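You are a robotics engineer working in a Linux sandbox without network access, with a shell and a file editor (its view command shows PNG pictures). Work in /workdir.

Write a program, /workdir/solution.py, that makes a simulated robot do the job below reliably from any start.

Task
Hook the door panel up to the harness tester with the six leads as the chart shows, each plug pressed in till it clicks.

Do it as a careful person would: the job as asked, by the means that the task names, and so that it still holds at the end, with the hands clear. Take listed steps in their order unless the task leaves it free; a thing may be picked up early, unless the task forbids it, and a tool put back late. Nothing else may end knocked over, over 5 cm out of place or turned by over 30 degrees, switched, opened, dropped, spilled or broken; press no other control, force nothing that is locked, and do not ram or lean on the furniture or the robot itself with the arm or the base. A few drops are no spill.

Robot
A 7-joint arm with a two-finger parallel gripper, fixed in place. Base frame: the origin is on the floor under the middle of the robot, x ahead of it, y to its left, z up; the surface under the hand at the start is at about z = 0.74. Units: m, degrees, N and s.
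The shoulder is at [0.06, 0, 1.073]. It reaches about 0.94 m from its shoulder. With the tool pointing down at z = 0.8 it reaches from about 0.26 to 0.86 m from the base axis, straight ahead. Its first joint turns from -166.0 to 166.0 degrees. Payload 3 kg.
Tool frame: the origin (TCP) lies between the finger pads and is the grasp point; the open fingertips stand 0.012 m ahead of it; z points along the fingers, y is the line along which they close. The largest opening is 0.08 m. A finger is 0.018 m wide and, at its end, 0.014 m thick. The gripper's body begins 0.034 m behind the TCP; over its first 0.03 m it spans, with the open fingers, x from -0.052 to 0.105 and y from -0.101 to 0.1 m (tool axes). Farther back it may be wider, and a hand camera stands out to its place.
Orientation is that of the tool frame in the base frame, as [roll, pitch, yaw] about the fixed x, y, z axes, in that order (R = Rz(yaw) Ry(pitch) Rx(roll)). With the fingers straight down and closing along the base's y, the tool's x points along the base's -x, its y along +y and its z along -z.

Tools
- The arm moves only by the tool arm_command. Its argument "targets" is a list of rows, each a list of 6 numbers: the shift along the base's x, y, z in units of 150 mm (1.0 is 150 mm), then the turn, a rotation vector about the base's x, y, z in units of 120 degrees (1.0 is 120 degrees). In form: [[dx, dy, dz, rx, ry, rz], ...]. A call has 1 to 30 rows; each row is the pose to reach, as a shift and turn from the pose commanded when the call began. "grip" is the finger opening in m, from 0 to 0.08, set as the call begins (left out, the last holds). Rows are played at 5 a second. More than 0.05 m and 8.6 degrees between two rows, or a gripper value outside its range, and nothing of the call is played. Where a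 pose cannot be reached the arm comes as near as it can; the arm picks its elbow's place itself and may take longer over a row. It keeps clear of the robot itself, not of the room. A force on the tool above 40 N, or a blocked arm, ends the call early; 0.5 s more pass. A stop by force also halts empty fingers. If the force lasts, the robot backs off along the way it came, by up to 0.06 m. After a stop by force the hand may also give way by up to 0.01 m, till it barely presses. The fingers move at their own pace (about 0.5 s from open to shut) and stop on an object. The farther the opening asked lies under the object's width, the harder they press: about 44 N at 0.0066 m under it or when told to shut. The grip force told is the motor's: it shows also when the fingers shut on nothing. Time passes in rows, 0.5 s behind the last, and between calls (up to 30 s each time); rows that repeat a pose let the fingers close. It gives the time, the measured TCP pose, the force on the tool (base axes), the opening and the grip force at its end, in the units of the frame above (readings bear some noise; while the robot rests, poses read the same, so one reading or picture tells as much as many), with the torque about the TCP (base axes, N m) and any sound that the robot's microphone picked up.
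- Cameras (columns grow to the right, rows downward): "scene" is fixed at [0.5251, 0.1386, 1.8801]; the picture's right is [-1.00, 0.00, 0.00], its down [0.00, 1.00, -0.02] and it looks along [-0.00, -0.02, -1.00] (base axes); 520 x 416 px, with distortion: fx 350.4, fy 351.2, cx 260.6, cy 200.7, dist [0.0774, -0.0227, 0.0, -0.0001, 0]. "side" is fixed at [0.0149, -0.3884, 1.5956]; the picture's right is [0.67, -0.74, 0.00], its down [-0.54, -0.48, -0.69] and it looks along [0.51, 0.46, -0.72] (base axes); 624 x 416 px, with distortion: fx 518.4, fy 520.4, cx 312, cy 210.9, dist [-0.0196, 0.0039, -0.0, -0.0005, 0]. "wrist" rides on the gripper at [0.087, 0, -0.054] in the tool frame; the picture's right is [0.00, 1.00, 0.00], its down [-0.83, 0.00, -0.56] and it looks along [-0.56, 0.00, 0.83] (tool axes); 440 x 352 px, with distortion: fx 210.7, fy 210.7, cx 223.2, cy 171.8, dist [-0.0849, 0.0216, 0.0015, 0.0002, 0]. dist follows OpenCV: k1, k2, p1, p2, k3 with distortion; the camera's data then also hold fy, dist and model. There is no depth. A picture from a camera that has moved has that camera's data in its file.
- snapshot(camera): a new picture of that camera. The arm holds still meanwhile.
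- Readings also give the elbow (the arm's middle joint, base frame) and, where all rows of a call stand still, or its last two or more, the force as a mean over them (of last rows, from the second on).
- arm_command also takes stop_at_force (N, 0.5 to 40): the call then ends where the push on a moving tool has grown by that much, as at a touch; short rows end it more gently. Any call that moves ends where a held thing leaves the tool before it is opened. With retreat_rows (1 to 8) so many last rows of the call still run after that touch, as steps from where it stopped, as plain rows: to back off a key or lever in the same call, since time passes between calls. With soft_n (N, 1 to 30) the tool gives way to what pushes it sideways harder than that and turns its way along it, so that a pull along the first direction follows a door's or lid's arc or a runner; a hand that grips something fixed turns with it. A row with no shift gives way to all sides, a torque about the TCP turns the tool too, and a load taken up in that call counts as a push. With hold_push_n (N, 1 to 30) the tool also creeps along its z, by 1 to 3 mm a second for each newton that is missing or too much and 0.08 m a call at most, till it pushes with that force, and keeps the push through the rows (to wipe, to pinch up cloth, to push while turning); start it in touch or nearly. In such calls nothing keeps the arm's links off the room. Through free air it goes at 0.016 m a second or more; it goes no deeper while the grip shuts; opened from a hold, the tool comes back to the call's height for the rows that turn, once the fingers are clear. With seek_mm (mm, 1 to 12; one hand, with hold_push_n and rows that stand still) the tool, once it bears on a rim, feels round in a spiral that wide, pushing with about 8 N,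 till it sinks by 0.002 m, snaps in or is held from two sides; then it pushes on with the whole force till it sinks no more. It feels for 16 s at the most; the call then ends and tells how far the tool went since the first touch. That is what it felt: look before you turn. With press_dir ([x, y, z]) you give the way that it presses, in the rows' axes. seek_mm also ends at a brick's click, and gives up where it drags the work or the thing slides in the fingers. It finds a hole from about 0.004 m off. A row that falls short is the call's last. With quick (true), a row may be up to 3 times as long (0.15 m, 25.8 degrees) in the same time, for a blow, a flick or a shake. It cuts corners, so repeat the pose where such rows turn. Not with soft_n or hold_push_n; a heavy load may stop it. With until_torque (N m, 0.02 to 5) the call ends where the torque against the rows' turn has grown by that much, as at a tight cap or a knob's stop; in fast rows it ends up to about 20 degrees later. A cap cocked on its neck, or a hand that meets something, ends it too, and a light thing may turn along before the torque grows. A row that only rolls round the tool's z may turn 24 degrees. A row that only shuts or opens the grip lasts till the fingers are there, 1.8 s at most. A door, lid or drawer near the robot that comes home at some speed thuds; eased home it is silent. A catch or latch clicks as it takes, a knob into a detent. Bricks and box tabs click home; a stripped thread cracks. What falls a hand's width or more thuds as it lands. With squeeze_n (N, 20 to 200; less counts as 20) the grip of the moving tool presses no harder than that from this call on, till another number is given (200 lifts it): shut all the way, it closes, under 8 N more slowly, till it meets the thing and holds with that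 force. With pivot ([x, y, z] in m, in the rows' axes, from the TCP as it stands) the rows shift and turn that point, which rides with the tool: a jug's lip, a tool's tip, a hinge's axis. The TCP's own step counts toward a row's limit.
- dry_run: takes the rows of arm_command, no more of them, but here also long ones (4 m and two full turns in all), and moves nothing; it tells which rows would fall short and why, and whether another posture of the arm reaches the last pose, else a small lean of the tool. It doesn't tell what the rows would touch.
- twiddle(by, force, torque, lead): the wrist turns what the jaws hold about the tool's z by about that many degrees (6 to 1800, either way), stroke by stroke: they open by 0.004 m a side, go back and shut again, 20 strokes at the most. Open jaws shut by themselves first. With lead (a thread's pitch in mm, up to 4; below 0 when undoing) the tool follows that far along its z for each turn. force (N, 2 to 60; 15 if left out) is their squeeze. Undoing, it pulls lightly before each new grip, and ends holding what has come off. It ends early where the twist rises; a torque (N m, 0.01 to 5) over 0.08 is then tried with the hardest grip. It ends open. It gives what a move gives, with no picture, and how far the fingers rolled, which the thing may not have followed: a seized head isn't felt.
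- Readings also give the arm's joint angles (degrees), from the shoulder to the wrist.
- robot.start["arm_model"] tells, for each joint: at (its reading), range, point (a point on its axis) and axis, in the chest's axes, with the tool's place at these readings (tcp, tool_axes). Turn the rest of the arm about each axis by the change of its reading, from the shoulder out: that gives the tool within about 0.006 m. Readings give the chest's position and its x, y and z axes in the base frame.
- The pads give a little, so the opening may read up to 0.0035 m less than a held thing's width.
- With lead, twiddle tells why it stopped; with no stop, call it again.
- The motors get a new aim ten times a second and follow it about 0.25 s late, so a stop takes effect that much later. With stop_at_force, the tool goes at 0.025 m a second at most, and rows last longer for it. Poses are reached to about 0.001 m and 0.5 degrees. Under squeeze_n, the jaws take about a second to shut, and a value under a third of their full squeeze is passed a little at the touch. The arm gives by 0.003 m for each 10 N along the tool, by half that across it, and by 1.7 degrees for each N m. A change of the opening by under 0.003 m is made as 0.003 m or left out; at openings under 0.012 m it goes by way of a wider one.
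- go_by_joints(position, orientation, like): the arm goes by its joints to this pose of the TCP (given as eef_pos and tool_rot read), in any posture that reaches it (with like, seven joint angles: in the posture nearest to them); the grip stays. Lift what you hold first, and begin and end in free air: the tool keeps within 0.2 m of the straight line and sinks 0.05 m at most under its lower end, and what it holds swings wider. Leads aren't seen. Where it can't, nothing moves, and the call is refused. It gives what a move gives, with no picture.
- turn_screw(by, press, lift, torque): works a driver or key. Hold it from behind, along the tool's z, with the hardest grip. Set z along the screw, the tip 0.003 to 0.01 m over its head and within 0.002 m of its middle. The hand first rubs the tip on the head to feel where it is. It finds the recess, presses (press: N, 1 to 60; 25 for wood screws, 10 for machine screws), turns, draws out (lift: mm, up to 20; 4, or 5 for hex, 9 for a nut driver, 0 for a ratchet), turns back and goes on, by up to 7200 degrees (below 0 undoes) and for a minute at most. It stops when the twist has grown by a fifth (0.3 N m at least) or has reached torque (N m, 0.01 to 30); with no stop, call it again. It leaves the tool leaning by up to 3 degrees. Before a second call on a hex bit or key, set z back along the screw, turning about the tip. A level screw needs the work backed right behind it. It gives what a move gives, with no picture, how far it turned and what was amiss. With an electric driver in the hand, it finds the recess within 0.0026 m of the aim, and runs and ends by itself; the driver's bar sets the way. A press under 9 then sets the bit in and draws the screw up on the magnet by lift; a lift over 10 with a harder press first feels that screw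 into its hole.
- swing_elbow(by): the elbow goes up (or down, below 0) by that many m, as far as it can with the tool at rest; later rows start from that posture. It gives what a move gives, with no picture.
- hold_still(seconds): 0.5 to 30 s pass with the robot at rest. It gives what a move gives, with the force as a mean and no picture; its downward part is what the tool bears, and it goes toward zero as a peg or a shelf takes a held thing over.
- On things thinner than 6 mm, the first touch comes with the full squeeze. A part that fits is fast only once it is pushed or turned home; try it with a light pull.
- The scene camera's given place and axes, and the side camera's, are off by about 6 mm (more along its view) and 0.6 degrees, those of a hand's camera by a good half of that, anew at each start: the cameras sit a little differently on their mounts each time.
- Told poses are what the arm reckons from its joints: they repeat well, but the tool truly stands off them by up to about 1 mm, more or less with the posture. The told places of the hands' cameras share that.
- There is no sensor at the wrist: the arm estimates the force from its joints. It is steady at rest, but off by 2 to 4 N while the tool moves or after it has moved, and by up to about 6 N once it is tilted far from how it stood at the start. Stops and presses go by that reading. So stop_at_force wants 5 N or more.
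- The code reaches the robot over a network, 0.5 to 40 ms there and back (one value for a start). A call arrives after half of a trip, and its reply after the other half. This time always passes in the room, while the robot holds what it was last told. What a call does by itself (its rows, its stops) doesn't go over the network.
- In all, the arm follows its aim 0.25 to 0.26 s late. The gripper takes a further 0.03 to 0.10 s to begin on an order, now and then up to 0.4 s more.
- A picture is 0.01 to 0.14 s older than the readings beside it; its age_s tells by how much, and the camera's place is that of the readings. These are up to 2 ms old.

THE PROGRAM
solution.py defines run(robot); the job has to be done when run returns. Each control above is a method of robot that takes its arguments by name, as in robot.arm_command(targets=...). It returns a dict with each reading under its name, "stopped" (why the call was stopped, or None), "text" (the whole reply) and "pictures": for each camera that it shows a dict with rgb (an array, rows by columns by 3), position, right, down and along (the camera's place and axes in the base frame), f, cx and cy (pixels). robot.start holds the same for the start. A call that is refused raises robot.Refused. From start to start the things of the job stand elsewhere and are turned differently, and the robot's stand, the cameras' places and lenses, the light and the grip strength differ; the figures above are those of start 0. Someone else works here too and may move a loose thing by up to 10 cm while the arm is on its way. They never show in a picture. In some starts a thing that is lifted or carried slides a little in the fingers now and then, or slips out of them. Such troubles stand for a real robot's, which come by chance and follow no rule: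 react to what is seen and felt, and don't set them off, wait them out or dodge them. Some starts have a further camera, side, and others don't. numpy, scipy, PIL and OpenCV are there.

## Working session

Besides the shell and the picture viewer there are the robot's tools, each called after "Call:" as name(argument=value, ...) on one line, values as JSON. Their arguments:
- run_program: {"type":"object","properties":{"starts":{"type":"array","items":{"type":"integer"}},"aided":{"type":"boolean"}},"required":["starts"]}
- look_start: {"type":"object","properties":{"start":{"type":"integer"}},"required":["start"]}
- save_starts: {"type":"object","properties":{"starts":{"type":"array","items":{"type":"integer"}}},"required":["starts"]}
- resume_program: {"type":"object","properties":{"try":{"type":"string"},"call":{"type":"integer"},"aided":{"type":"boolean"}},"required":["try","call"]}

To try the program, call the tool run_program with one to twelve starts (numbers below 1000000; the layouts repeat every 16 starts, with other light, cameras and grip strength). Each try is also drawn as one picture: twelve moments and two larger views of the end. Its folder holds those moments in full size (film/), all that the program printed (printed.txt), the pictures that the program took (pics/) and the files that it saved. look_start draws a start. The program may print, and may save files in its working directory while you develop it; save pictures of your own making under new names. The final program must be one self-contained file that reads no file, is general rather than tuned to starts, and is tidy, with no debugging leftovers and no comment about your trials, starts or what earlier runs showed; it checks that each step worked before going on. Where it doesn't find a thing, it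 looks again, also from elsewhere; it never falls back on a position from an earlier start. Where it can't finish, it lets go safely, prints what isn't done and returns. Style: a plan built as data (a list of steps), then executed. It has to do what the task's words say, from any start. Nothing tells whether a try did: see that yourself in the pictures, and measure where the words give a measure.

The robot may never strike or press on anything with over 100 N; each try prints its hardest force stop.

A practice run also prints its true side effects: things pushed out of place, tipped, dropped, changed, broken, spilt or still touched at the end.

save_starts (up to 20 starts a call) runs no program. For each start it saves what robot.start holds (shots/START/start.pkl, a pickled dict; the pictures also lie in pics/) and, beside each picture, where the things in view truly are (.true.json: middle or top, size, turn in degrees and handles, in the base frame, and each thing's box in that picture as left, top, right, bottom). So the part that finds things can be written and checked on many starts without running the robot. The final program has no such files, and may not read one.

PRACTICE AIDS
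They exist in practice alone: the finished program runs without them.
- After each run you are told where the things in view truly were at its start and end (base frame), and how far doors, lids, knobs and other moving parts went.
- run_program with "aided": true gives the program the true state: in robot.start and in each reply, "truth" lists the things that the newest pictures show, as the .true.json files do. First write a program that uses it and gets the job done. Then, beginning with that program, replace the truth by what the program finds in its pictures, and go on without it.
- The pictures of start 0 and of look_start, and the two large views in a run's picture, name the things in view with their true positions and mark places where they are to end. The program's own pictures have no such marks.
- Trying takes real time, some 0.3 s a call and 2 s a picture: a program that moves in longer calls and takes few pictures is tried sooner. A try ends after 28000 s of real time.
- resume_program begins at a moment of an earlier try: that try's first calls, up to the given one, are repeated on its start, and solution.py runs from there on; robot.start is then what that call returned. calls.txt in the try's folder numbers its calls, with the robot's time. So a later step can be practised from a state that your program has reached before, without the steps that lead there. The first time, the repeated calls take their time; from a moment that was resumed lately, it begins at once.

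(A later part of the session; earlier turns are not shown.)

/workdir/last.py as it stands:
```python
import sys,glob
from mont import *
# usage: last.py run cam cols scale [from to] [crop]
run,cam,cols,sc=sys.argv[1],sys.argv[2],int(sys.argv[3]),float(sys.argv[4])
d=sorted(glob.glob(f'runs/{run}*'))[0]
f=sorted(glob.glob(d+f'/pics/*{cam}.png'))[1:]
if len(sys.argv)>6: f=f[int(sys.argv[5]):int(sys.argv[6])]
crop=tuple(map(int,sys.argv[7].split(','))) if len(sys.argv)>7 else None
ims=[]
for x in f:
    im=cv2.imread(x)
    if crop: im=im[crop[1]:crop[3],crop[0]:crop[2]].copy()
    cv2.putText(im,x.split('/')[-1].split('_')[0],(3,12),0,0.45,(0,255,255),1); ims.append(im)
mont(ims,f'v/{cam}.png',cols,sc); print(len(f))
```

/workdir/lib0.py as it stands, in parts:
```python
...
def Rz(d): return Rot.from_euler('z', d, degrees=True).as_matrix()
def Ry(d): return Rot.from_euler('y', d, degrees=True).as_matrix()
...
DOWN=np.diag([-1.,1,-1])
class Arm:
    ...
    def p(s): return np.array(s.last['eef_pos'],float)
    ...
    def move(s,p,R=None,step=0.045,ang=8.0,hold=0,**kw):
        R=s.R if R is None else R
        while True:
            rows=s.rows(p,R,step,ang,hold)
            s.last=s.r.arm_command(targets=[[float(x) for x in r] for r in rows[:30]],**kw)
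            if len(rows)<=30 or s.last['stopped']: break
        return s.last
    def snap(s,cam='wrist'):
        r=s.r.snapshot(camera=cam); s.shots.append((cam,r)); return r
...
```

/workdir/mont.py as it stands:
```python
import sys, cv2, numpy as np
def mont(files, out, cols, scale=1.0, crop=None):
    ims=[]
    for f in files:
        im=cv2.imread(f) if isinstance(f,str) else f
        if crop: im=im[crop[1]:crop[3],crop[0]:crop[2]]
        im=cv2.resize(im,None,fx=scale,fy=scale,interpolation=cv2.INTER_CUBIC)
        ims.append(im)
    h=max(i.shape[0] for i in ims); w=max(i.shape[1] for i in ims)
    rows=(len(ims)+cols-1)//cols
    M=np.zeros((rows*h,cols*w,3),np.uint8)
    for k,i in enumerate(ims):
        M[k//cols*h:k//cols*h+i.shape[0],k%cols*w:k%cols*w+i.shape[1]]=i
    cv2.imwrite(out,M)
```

View /workdir/v/a.png

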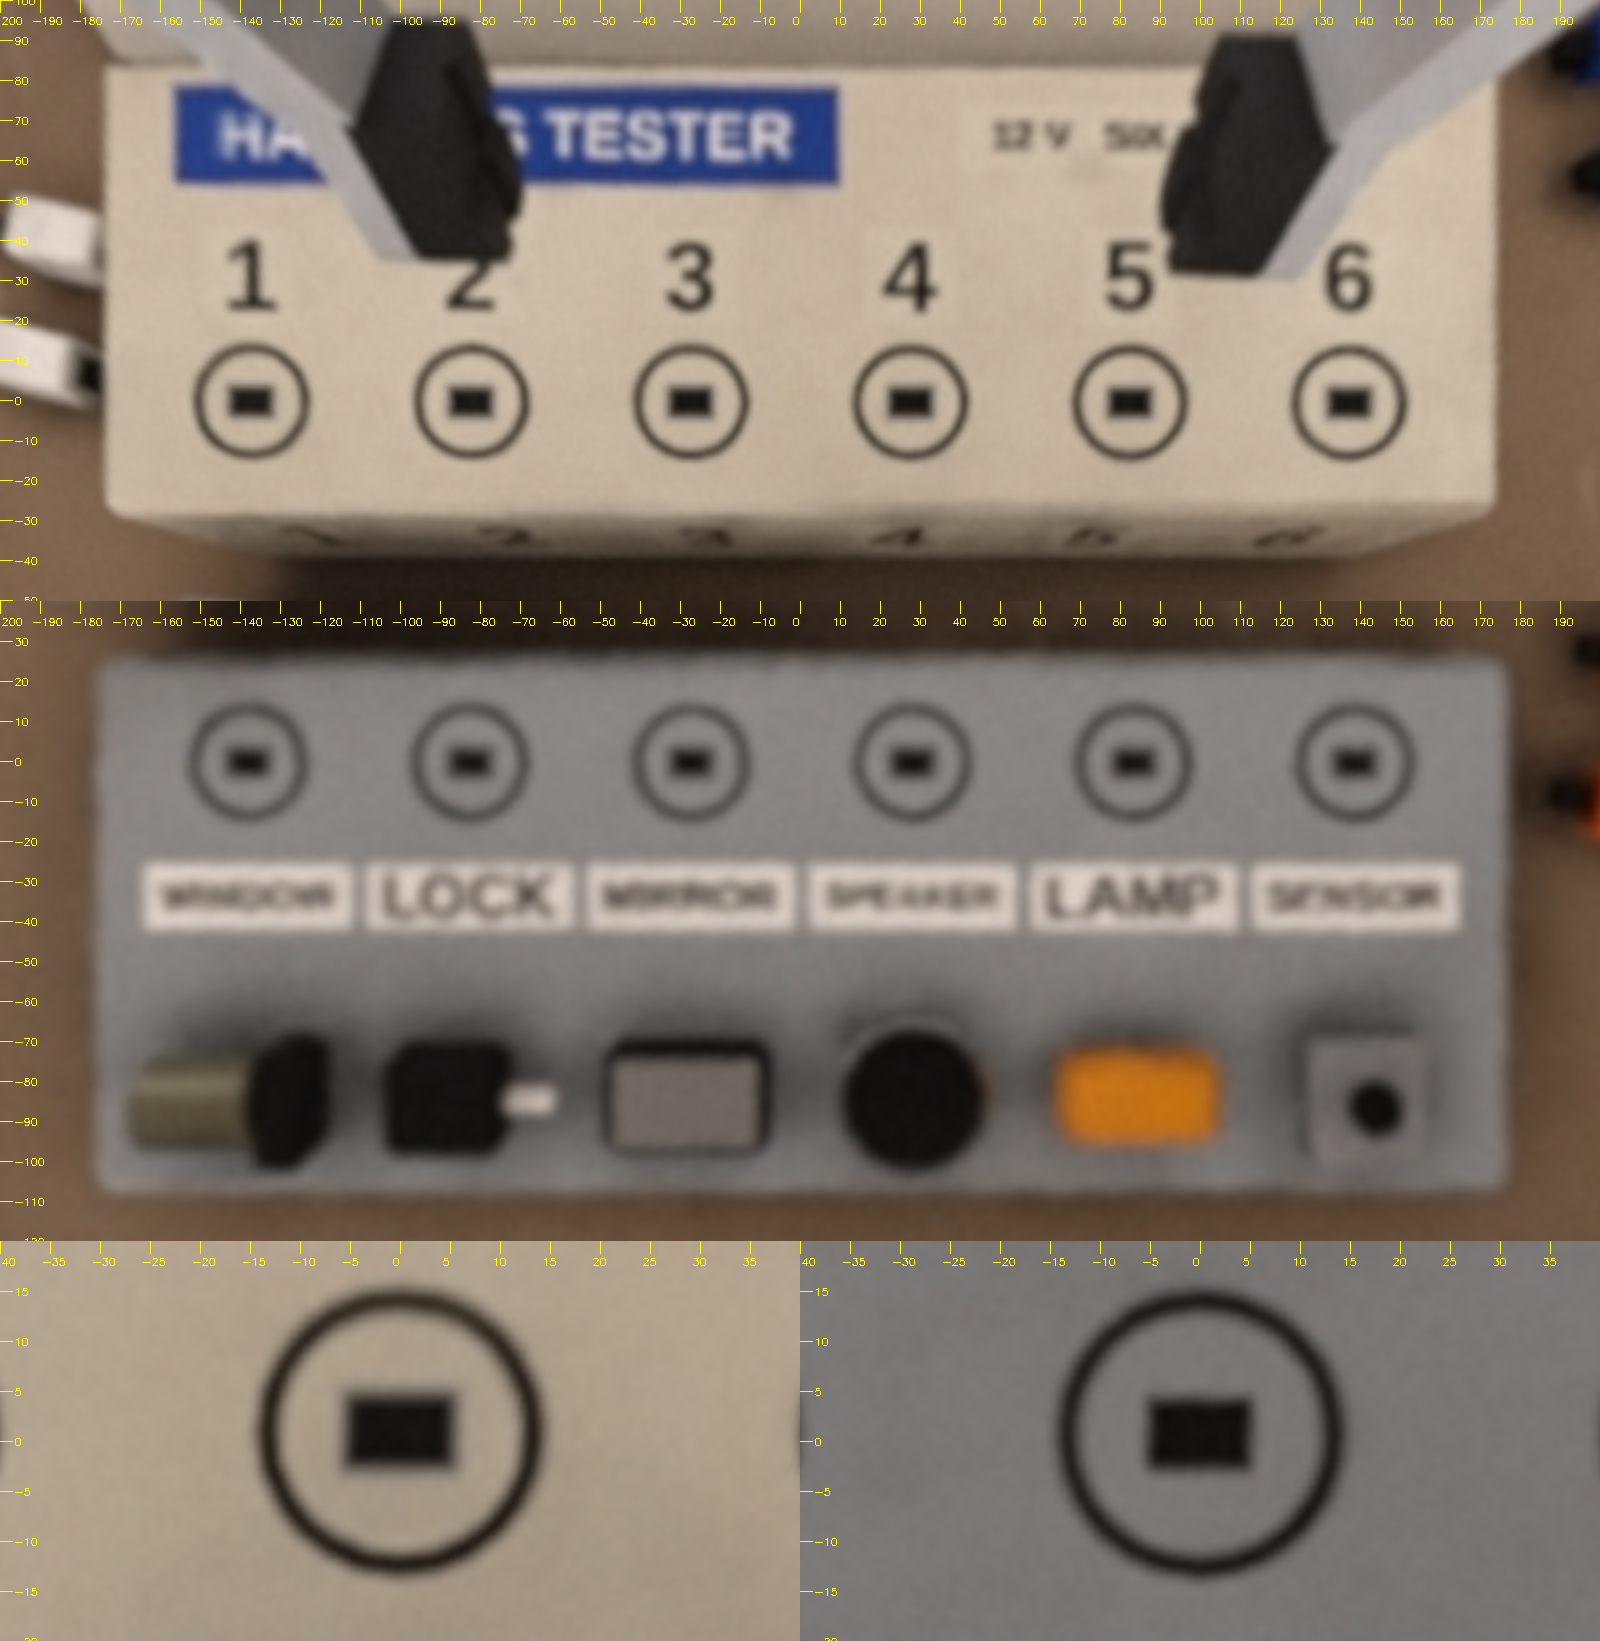

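```bash
cd /workdir; cat lib0.py > solution.py; cat >> solution.py <<'E'
def run(robot):
    a=Arm(robot)
    def probe(name,xy,R,z0,z1):
        P=np.r_[xy,z0]
        a.move(np.r_[a.p[:2],z0+0.01],None)
        a.move(P+[0,0,0.01],R,hold=1)
        r=a.move(np.r_[xy,z1],R,step=0.005,stop_at_force=6)
        print(name,round((0.8-r['eef_pos'][2])*1000,1),r['torque'],(r['stopped'] or '')[:20])
    a.move([0.55,-0.05,0.95],DOWN,grip=0.0)
    wall=-0.0355
    # tester's right end wall; back of the hand over the box
    for tilt in (0,):
      for d in (0.012,0.02,0.03,0.04,0.048):
        probe('back d=%.3f'%d,[0.59,wall-d],Rz(90)@DOWN,0.785,0.757)
    for x in (0.53,0.51,0.48):
        probe('back d=0.035 side %.3f'%(0.55-x),[x,wall-0.035],Rz(90)@Ry(-0)@DOWN,0.795,0.757)
    a.move([0.59,-0.06,0.9],Rz(90)@DOWN)
    a.move([0.59,-0.06,0.9],Rz(0)@DOWN)
    for d in (0.04,0.06,0.08,0.09,0.097):
        probe('side d=%.3f'%d,[0.60,wall-d],Rz(0)@DOWN,0.785,0.757)
    a.move([0.59,-0.06,0.9],Rz(-90)@DOWN)
    for d in (0.012,0.02,0.03,0.04):
        probe('front d=%.3f'%d,[0.60,wall-d],Rz(-90)@DOWN,0.785,0.757)
    a.move([0.59,-0.06,0.9],Rz(-90)@DOWN)
    for d in (0.03,0.04,0.05,0.06):
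        probe('front tilt30 beside camera d=%.3f'%d,[0.705,wall-d],Rz(-90)@Ry(-30)@DOWN,0.81,0.757)
    a.move([0.6,-0.06,0.95],Rz(-90)@DOWN)
    a.move([0.42,-0.1,1.2],Rz(-45)@DOWN,grip=0.018); a.snap('side')
    a.move([0.42,-0.1,1.2],Rz(45)@DOWN); a.snap('side')
    a.move([0.42,-0.1,1.2],Rz(135)@DOWN); a.snap('side')
    a.move([0.42,-0.1,1.2],Rz(190)@Ry(40)@DOWN); a.snap('side')
E
```

```text
(no output)
```

Call:
run_program(starts=[0], aided=true)

```text
start 0: the program ran to its end; ended at 104 s after 77 calls; force stops 9, the hardest at 124 N; side effects: none; picture: runs/009_start0/film.png
truly, at the start (base frame, m): red lead middle [0.434, 0.527, 0.745]; red plug middle [0.411, 0.418, 0.747], turned 69.0 degrees; red plug middle [0.451, 0.417, 0.747], turned -1.0 degrees; green lead middle [0.494, 0.555, 0.744]; green plug middle [0.529, 0.455, 0.747], turned -42.0 degrees; green plug middle [0.566, 0.462, 0.747], turned 117.0 degrees; white lead middle [0.645, 0.486, 0.743]; white plug middle [0.603, 0.382, 0.747], turned -175.0 degrees; white plug middle [0.642, 0.374, 0.747], turned -60.0 degrees; yellow lead middle [0.483, -0.266, 0.743]; yellow plug middle [0.46, -0.156, 0.747], turned 95.0 degrees; yellow plug middle [0.5, -0.155, 0.747], turned -156.0 degrees; orange lead middle [0.439, -0.184, 0.744]; orange plug middle [0.439, -0.072, 0.747], turned 70.0 degrees; orange plug middle [0.478, -0.083, 0.747], turned 105.0 degrees; blue lead middle [0.723, -0.231, 0.743]
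truly, at the end (base frame, m): red lead middle [0.434, 0.527, 0.745]; red plug middle [0.411, 0.418, 0.747], turned 69.0 degrees; red plug middle [0.451, 0.417, 0.747], turned -1.0 degrees; green lead middle [0.494, 0.555, 0.744]; green plug middle [0.529, 0.455, 0.747], turned -42.0 degrees; green plug middle [0.566, 0.462, 0.747], turned 117.0 degrees; white lead middle [0.645, 0.486, 0.743]; white plug middle [0.603, 0.382, 0.747], turned -175.0 degrees; white plug middle [0.642, 0.374, 0.747], turned -60.0 degrees; yellow lead middle [0.483, -0.266, 0.743]; yellow plug middle [0.46, -0.156, 0.747], turned 95.0 degrees; yellow plug middle [0.5, -0.155, 0.747], turned -156.0 degrees; orange lead middle [0.439, -0.184, 0.744]; orange plug middle [0.439, -0.072, 0.747], turned 70.0 degrees; orange plug middle [0.478, -0.083, 0.747], turned 101.0 degrees; blue lead middle [0.723, -0.231, 0.743]
back d=0.012 -13.0 [0.0, -0.02, 0.0] stopped in row 2: th
back d=0.020 34.4 [0.09, 0.02, 0.1] stopped in row 8: th
back d=0.030 43.1 [0.03, 0.2, 0.19] 
back d=0.040 43.0 [-0.12, -0.12, 0.17] 
back d=0.048 43.2 [-0.06, 0.16, 0.22] 
back d=0.035 side 0.020 43.6 [0.0, -0.13, 0.16] 
back d=0.035 side 0.040 42.9 [-0.04, 0.08, 0.05] 
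back d=0.035 side 0.070 32.4 [0.1, 0.02, 0.14] stopped in row 10: t
side d=0.040 33.4 [0.1, 0.02, 0.19] stopped in row 8: th
side d=0.060 33.6 [-0.02, 0.05, 0.01] stopped in row 8: th
side d=0.080 33.8 [-0.06, -0.08, 0.01] stopped in row 8: th
side d=0.090 33.7 [-0.26, 0.23, -0.03] stopped in row 8: th
side d=0.097 34.0 [0.13, 0.18, 0.09] stopped in row 8: th
front d=0.012 7.4 [0.27, -0.15, -0.11] stopped in row 3: th
front d=0.020 34.4 [-0.07, 0.13, 0.03] stopped in row 8: th
front d=0.030 42.7 [-0.08, 0.07, 0.01] 
front d=0.040 42.9 [-0.05, 0.09, 0.14] 
front tilt30 beside camera d=0.030 -18.3 [0.16, -0.23, 0.04] stopped in row 2: th
front tilt30 beside camera d=0.040 -20.8 [0.21, -0.11, 0.0] stopped in row 2: th
front tilt30 beside camera d=0.050 -15.7 [0.07, -0.01, 0.03] stopped in row 4: th
front tilt30 beside camera d=0.060 -18.1 [0.23, 0.05, 0.1] stopped in row 2: th
```

```bash
cd /workdir; cat runs/009*/printed.txt | head -50; python3 last.py 009 side 2 1.5
```

```text
back d=0.012 -13.0 [0.0, -0.02, 0.0] stopped in row 2: th
back d=0.020 34.4 [0.09, 0.02, 0.1] stopped in row 8: th
back d=0.030 43.1 [0.03, 0.2, 0.19] 
back d=0.040 43.0 [-0.12, -0.12, 0.17] 
back d=0.048 43.2 [-0.06, 0.16, 0.22] 
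back d=0.035 side 0.020 43.6 [0.0, -0.13, 0.16] 
back d=0.035 side 0.040 42.9 [-0.04, 0.08, 0.05] 
back d=0.035 side 0.070 32.4 [0.1, 0.02, 0.14] stopped in row 10: t
side d=0.040 33.4 [0.1, 0.02, 0.19] stopped in row 8: th
side d=0.060 33.6 [-0.02, 0.05, 0.01] stopped in row 8: th
side d=0.080 33.8 [-0.06, -0.08, 0.01] stopped in row 8: th
side d=0.090 33.7 [-0.26, 0.23, -0.03] stopped in row 8: th
side d=0.097 34.0 [0.13, 0.18, 0.09] stopped in row 8: th
front d=0.012 7.4 [0.27, -0.15, -0.11] stopped in row 3: th
front d=0.020 34.4 [-0.07, 0.13, 0.03] stopped in row 8: th
front d=0.030 42.7 [-0.08, 0.07, 0.01] 
front d=0.040 42.9 [-0.05, 0.09, 0.14] 
front tilt30 beside camera d=0.030 -18.3 [0.16, -0.23, 0.04] stopped in row 2: th
front tilt30 beside camera d=0.040 -20.8 [0.21, -0.11, 0.0] stopped in row 2: th
front tilt30 beside camera d=0.050 -15.7 [0.07, -0.01, 0.03] stopped in row 4: th
front tilt30 beside camera d=0.060 -18.1 [0.23, 0.05, 0.1] stopped in row 2: th
4
```

View /workdir/v/side.png

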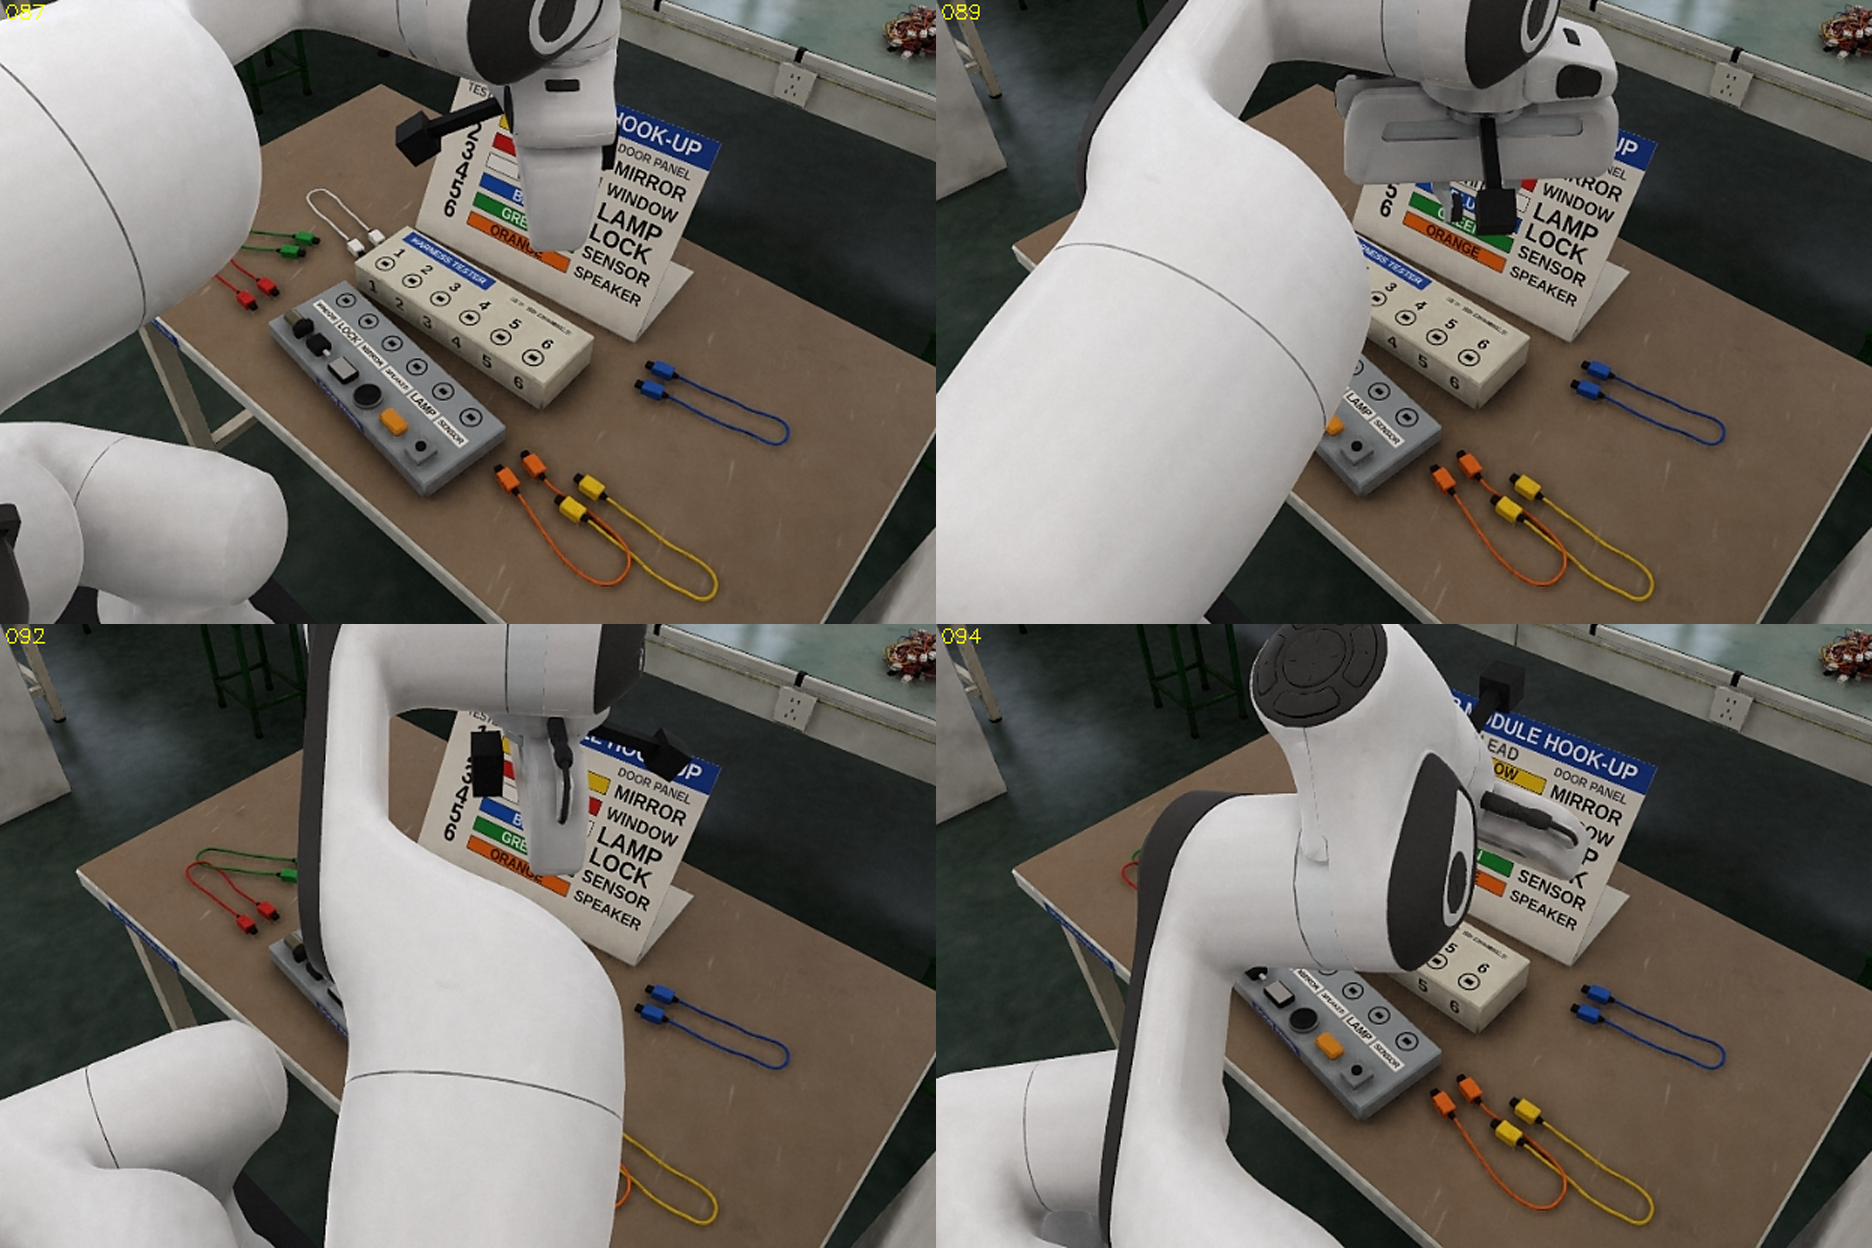

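```bash
cd /workdir && ls && cat lib0.py geo.py last.py mont.py && cat solution.py && ls shots/0 shots/0/pics && cat shots/0/pics/*scene*.true.json | head -c 3000
```

```text
geo.py
last.py
lib0.py
mont.py
pics
runs
shots
solution.py
start0
v
import numpy as np, cv2, pickle, time
from scipy.spatial.transform import Rotation as Rot
def rot_of(r): return Rot.from_euler('xyz', r['tool_rot'], degrees=True).as_matrix()
def Rz(d): return Rot.from_euler('z', d, degrees=True).as_matrix()
def Ry(d): return Rot.from_euler('y', d, degrees=True).as_matrix()
def Rx(d): return Rot.from_euler('x', d, degrees=True).as_matrix()
DOWN=np.diag([-1.,1,-1])
class Arm:
    def __init__(s, robot):
        s.r=robot; s.last=robot.start; s.n=0; s.shots=[]
    @property
    def p(s): return np.array(s.last['eef_pos'],float)
    @property
    def R(s): return rot_of(s.last)
    def rows(s,p,R,step=0.045,ang=8.0,hold=0):
        d=np.array(p)-s.p; w=Rot.from_matrix(R@s.R.T).as_rotvec(degrees=True)
        n=max(1,int(np.ceil(max(np.linalg.norm(d)/step,np.linalg.norm(w)/ang))))
        rows=[list(d*k/n/0.15)+list(w*k/n/120) for k in range(1,n+1)]
        return rows+[rows[-1]]*hold
    def move(s,p,R=None,step=0.045,ang=8.0,hold=0,**kw):
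        R=s.R if R is None else R
        while True:
            rows=s.rows(p,R,step,ang,hold)
            s.last=s.r.arm_command(targets=[[float(x) for x in r] for r in rows[:30]],**kw)
            if len(rows)<=30 or s.last['stopped']: break
        return s.last
    def snap(s,cam='wrist'):
        r=s.r.snapshot(camera=cam); s.shots.append((cam,r)); return r
    def save(s): pickle.dump(s.shots,open('shots.pkl','wb'))
import numpy as np, cv2, pickle, json
def K(c): return np.array([[c['f'],0,c['cx']],[0,c.get('fy',c['f']),c['cy']],[0,0,1.]])
def Rc(c):
    M=np.array([c['right'],c['down'],c['along']],float); u,s,v=np.linalg.svd(M); return u@v
def ray(c,uv):
    n=cv2.undistortPointsIter(np.array(uv,float).reshape(-1,1,2),K(c),np.array(c['dist'],float),None,None,(3,30,1e-9)).reshape(-1,2)
    d=np.c_[n,np.ones(len(n))]@Rc(c); return d/np.linalg.norm(d,axis=1,keepdims=True)
def onz(c,uv,z):
    d=ray(c,uv); p=np.array(c['position']); return p+d*((z-p[2])/d[:,2])[:,None]
def proj(c,P):
    q=(np.array(P,float).reshape(-1,3)-c['position'])@Rc(c).T
    return cv2.projectPoints(q,np.zeros(3),np.zeros(3),K(c),np.array(c['dist'],float))[0].reshape(-1,2)
def tri(obs):
    A=np.zeros((3,3));b=np.zeros(3)
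    for c,uv in obs:
        d=ray(c,uv)[0]; M=np.eye(3)-np.outer(d,d); A+=M;b+=M@np.array(c['position'])
    return np.linalg.solve(A,b)
def ortho(c,o,ex,ey,xr,yr,res):
    X,Y=np.meshgrid(np.arange(xr[0],xr[1],res),np.arange(yr[1],yr[0],-res))
    P=np.array(o)+X[...,None]*np.array(ex)+Y[...,None]*np.array(ey)
    uv=proj(c,P).reshape(*X.shape,2).astype(np.float32)
    return cv2.remap(c['rgb'][...,::-1],uv[...,0],uv[...,1],cv2.INTER_CUBIC)
def grid(im,xr,yr,res,step):
    im=im.copy()
    for x in np.arange(np.ceil(xr[0]/step)*step,xr[1],step):
        u=int(round((x-xr[0])/res)); cv2.line(im,(u,0),(u,12),(0,255,255),1); cv2.putText(im,'%d'%round(x*1000),(u-8,24),0,0.35,(0,255,255),1)
    for y in np.arange(np.ceil(yr[0]/step)*step,yr[1],step):
        v=int(round((yr[1]-y)/res)); cv2.line(im,(0,v),(12,v),(0,255,255),1); cv2.putText(im,'%d'%round(y*1000),(14,v+4),0,0.35,(0,255,255),1)
    return im
import sys,glob
from mont import *
# usage: last.py run cam cols scale [from to] [crop]
run,cam,cols,sc=sys.argv[1],sys.argv[2],int(sys.argv[3]),float(sys.argv[4])
d=sorted(glob.glob(f'runs/{run}*'))[0]
f=sorted(glob.glob(d+f'/pics/*{cam}.png'))[1:]
if len(sys.argv)>6: f=f[int(sys.argv[5]):int(sys.argv[6])]
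crop=tuple(map(int,sys.argv[7].split(','))) if len(sys.argv)>7 else None
ims=[]
for x in f:
    im=cv2.imread(x)
    if crop: im=im[crop[1]:crop[3],crop[0]:crop[2]].copy()
    cv2.putText(im,x.split('/')[-1].split('_')[0],(3,12),0,0.45,(0,255,255),1); ims.append(im)
mont(ims,f'v/{cam}.png',cols,sc); print(len(f))
import sys, cv2, numpy as np
def mont(files, out, cols, scale=1.0, crop=None):
    ims=[]
    for f in files:
        im=cv2.imread(f) if isinstance(f,str) else f
        if crop: im=im[crop[1]:crop[3],crop[0]:crop[2]]
        im=cv2.resize(im,None,fx=scale,fy=scale,interpolation=cv2.INTER_CUBIC)
        ims.append(im)
    h=max(i.shape[0] for i in ims); w=max(i.shape[1] for i in ims)
    rows=(len(ims)+cols-1)//cols
    M=np.zeros((rows*h,cols*w,3),np.uint8)
    for k,i in enumerate(ims):
        M[k//cols*h:k//cols*h+i.shape[0],k%cols*w:k%cols*w+i.shape[1]]=i
    cv2.imwrite(out,M)
import numpy as np, cv2, pickle, time
from scipy.spatial.transform import Rotation as Rot
def rot_of(r): return Rot.from_euler('xyz', r['tool_rot'], degrees=True).as_matrix()
def Rz(d): return Rot.from_euler('z', d, degrees=True).as_matrix()
def Ry(d): return Rot.from_euler('y', d, degrees=True).as_matrix()
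def Rx(d): return Rot.from_euler('x', d, degrees=True).as_matrix()
DOWN=np.diag([-1.,1,-1])
class Arm:
    def __init__(s, robot):
        s.r=robot; s.last=robot.start; s.n=0; s.shots=[]
    @property
    def p(s): return np.array(s.last['eef_pos'],float)
    @property
    def R(s): return rot_of(s.last)
    def rows(s,p,R,step=0.045,ang=8.0,hold=0):
        d=np.array(p)-s.p; w=Rot.from_matrix(R@s.R.T).as_rotvec(degrees=True)
        n=max(1,int(np.ceil(max(np.linalg.norm(d)/step,np.linalg.norm(w)/ang))))
        rows=[list(d*k/n/0.15)+list(w*k/n/120) for k in range(1,n+1)]
        return rows+[rows[-1]]*hold
    def move(s,p,R=None,step=0.045,ang=8.0,hold=0,**kw):
        R=s.R if R is None else R
        while True:
            rows=s.rows(p,R,step,ang,hold)
            s.last=s.r.arm_command(targets=[[float(x) for x in r] for r in rows[:30]],**kw)
            if len(rows)<=30 or s.last['stopped']: break
        return s.last
    def snap(s,cam='wrist'):
        r=s.r.snapshot(camera=cam); s.shots.append((cam,r)); return r
    def save(s): pickle.dump(s.shots,open('shots.pkl','wb'))
def run(robot):
    a=Arm(robot)
    def probe(name,xy,R,z0,z1):
        P=np.r_[xy,z0]
        a.move(np.r_[a.p[:2],z0+0.01],None)
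        a.move(P+[0,0,0.01],R,hold=1)
        r=a.move(np.r_[xy,z1],R,step=0.005,stop_at_force=6)
        print(name,round((0.8-r['eef_pos'][2])*1000,1),r['torque'],(r['stopped'] or '')[:20])
    a.move([0.55,-0.05,0.95],DOWN,grip=0.0)
    wall=-0.0355
    # tester's right end wall; back of the hand over the box
    for tilt in (0,):
      for d in (0.012,0.02,0.03,0.04,0.048):
        probe('back d=%.3f'%d,[0.59,wall-d],Rz(90)@DOWN,0.785,0.757)
    for x in (0.53,0.51,0.48):
        probe('back d=0.035 side %.3f'%(0.55-x),[x,wall-0.035],Rz(90)@Ry(-0)@DOWN,0.795,0.757)
    a.move([0.59,-0.06,0.9],Rz(90)@DOWN)
    a.move([0.59,-0.06,0.9],Rz(0)@DOWN)
    for d in (0.04,0.06,0.08,0.09,0.097):
        probe('side d=%.3f'%d,[0.60,wall-d],Rz(0)@DOWN,0.785,0.757)
    a.move([0.59,-0.06,0.9],Rz(-90)@DOWN)
    for d in (0.012,0.02,0.03,0.04):
        probe('front d=%.3f'%d,[0.60,wall-d],Rz(-90)@DOWN,0.785,0.757)
    a.move([0.59,-0.06,0.9],Rz(-90)@DOWN)
    for d in (0.03,0.04,0.05,0.06):
        probe('front tilt30 beside camera d=%.3f'%d,[0.705,wall-d],Rz(-90)@Ry(-30)@DOWN,0.81,0.757)
    a.move([0.6,-0.06,0.95],Rz(-90)@DOWN)
    a.move([0.42,-0.1,1.2],Rz(-45)@DOWN,grip=0.018); a.snap('side')
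    a.move([0.42,-0.1,1.2],Rz(45)@DOWN); a.snap('side')
    a.move([0.42,-0.1,1.2],Rz(135)@DOWN); a.snap('side')
    a.move([0.42,-0.1,1.2],Rz(190)@Ry(40)@DOWN); a.snap('side')
shots/0:
pics
start.pkl

shots/0/pics:
000_scene.json
000_scene.png
000_scene.true.json
000_side.json
000_side.png
000_side.true.json
000_wrist.json
000_wrist.png
000_wrist.true.json
{"time_s": 0.0, "things": [{"name": "red lead", "centre": [0.434, 0.527, 0.745], "corners": [[0.412, 0.444, 0.748], [0.45, 0.444, 0.747], [0.451, 0.593, 0.747], [0.42, 0.594, 0.749]], "top_z": 0.749, "box": [283, 309, 299, 360]}, {"name": "red plug", "centre": [0.411, 0.418, 0.747], "size": [0.015, 0.018, 0.039], "yaw": 69.0, "tilt": 90, "foot_top_z": [0.74, 0.755], "box": [296, 293, 302, 309]}, {"name": "red plug", "centre": [0.451, 0.417, 0.747], "size": [0.015, 0.018, 0.039], "yaw": -1.0, "tilt": 90, "foot_top_z": [0.74, 0.755], "box": [283, 293, 290, 309]}, {"name": "green lead", "centre": [0.494, 0.555, 0.744], "corners": [[0.515, 0.477, 0.747], [0.554, 0.486, 0.747], [0.474, 0.624, 0.742], [0.447, 0.606, 0.743]], "top_z": 0.748, "box": [254, 320, 289, 367]}, {"name": "green plug", "centre": [0.529, 0.455, 0.747], "size": [0.015, 0.018, 0.039], "yaw": -42.0, "tilt": 90, "foot_top_z": [0.74, 0.755], "box": [257, 306, 267, 320]}, {"name": "green plug", "centre": [0.566, 0.462, 0.747], "size": [0.015, 0.018, 0.039], "yaw": 117.0, "tilt": 90, "foot_top_z": [0.74, 0.755], "box": [247, 307, 256, 323]}, {"name": "white lead", "centre": [0.645, 0.486, 0.743], "corners": [[0.648, 0.4, 0.747], [0.673, 0.553, 0.742], [0.646, 0.56, 0.742], [0.609, 0.408, 0.747]], "top_z": 0.748, "box": [215, 294, 237, 346]}, {"name": "white plug", "centre": [0.603, 0.382, 0.747], "size": [0.015, 0.018, 0.039], "yaw": -175.0, "tilt": 90, "foot_top_z":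 [0.74, 0.755], "box": [234, 282, 242, 297]}, {"name": "white plug", "centre": [0.642, 0.374, 0.747], "size": [0.015, 0.018, 0.039], "yaw": -60.0, "tilt": 90, "foot_top_z": [0.74, 0.755], "box": [222, 278, 230, 294]}, {"name": "yellow lead", "centre": [0.483, -0.266, 0.743], "corners": [[0.471, -0.337, 0.742], [0.502, -0.334, 0.742], [0.5, -0.181, 0.747], [0.46, -0.182, 0.747]], "top_z": 0.748, "box": [270, 62, 286, 111]}, {"name": "yellow plug", "centre": [0.46, -0.156, 0.747], "size": [0.015, 0.018, 0.039], "yaw": 95.0, "tilt": 90, "foot_top_z": [0.74, 0.755], "box": [282, 111, 288, 126]}, {"name": "yellow plug", "centre": [0.5, -0.155, 0.747], "size": [0.015, 0.018, 0.039], "yaw": -156.0, "tilt": 90, "foot_top_z": [0.74, 0.755], "box": [269, 111, 275, 126]}, {"name": "orange lead", "centre": [0.439, -0.184, 0.744], "corners": [[0.455, -0.247, 0.746], [0.47, -0.109, 0.748], [0.432, -0.097, 0.747], [0.411, -0.244, 0.742]], "top_z": 0.748, "box": [279, 89, 302, 137]}, {"name": "orange plug", "centre": [0.439, -0.072, 0.747], "size": [0.015, 0.018, 0.039], "yaw": 70.0, "tilt": 90, "foot_top_z": [0.74, 0.755], "box": [287, 137, 295, 152]}, {"name": "orange plug", "centre": [0.478, -0.083, 0.747], "size": [0.015, 0.018, 0.039], "yaw": 105.0, "tilt": 90, "foot_top_z": [0.74, 0.755], "box": [275, 134, 283, 149]}, {"name": "blue lead", "centre": [0.723, -0.231, 0.743], "corners": [[0.72, -0.301, 0.742], [0.755, -0.295, 0.742], [0.724, -0.144, 0.747], [0.685, -0.153, 0.747]], "top_z": 0.748, "box": [192, 73, 215, 122]}]}
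```

View /workdir/start0/pics/000_scene.png

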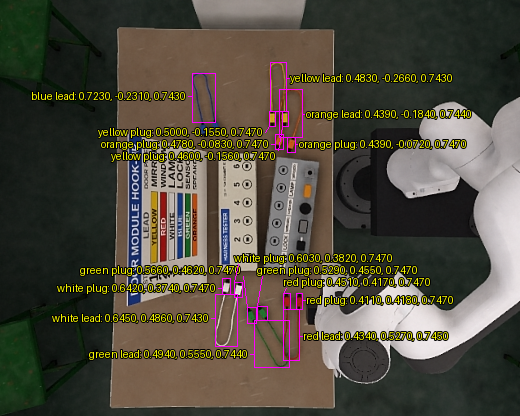

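View /workdir/start0/pics/000_wrist.png

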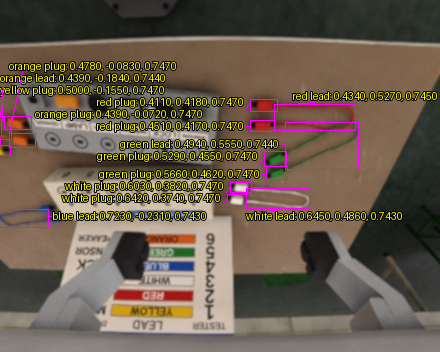

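View /workdir/start0/pics/000_side.png

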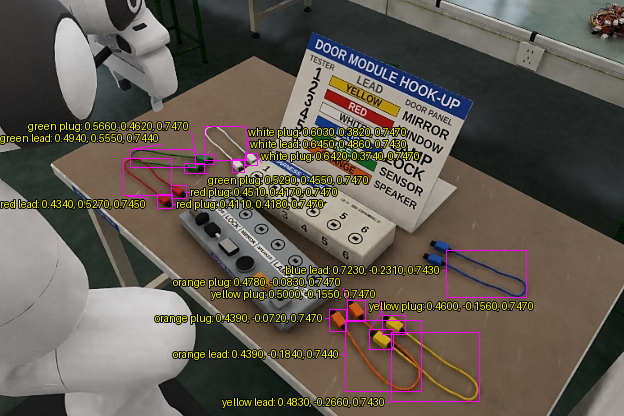

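```bash
cd /workdir && ls runs runs/002_start0/pics && python last.py 002 wrist 3 1.2
```

```text
runs:
002_start0
003_start0
004_start0
005_start0
006_start0
007_start0
008_start0
009_start0

runs/002_start0/pics:
000_scene.json
000_scene.png
000_side.json
000_side.png
000_wrist.json
000_wrist.png
002_wrist.json
002_wrist.png
004_wrist.json
004_wrist.png
006_wrist.json
006_wrist.png
009_wrist.json
009_wrist.png
011_wrist.json
011_wrist.png
013_wrist.json
013_wrist.png
016_wrist.json
016_wrist.png
018_wrist.json
018_wrist.png
8
```

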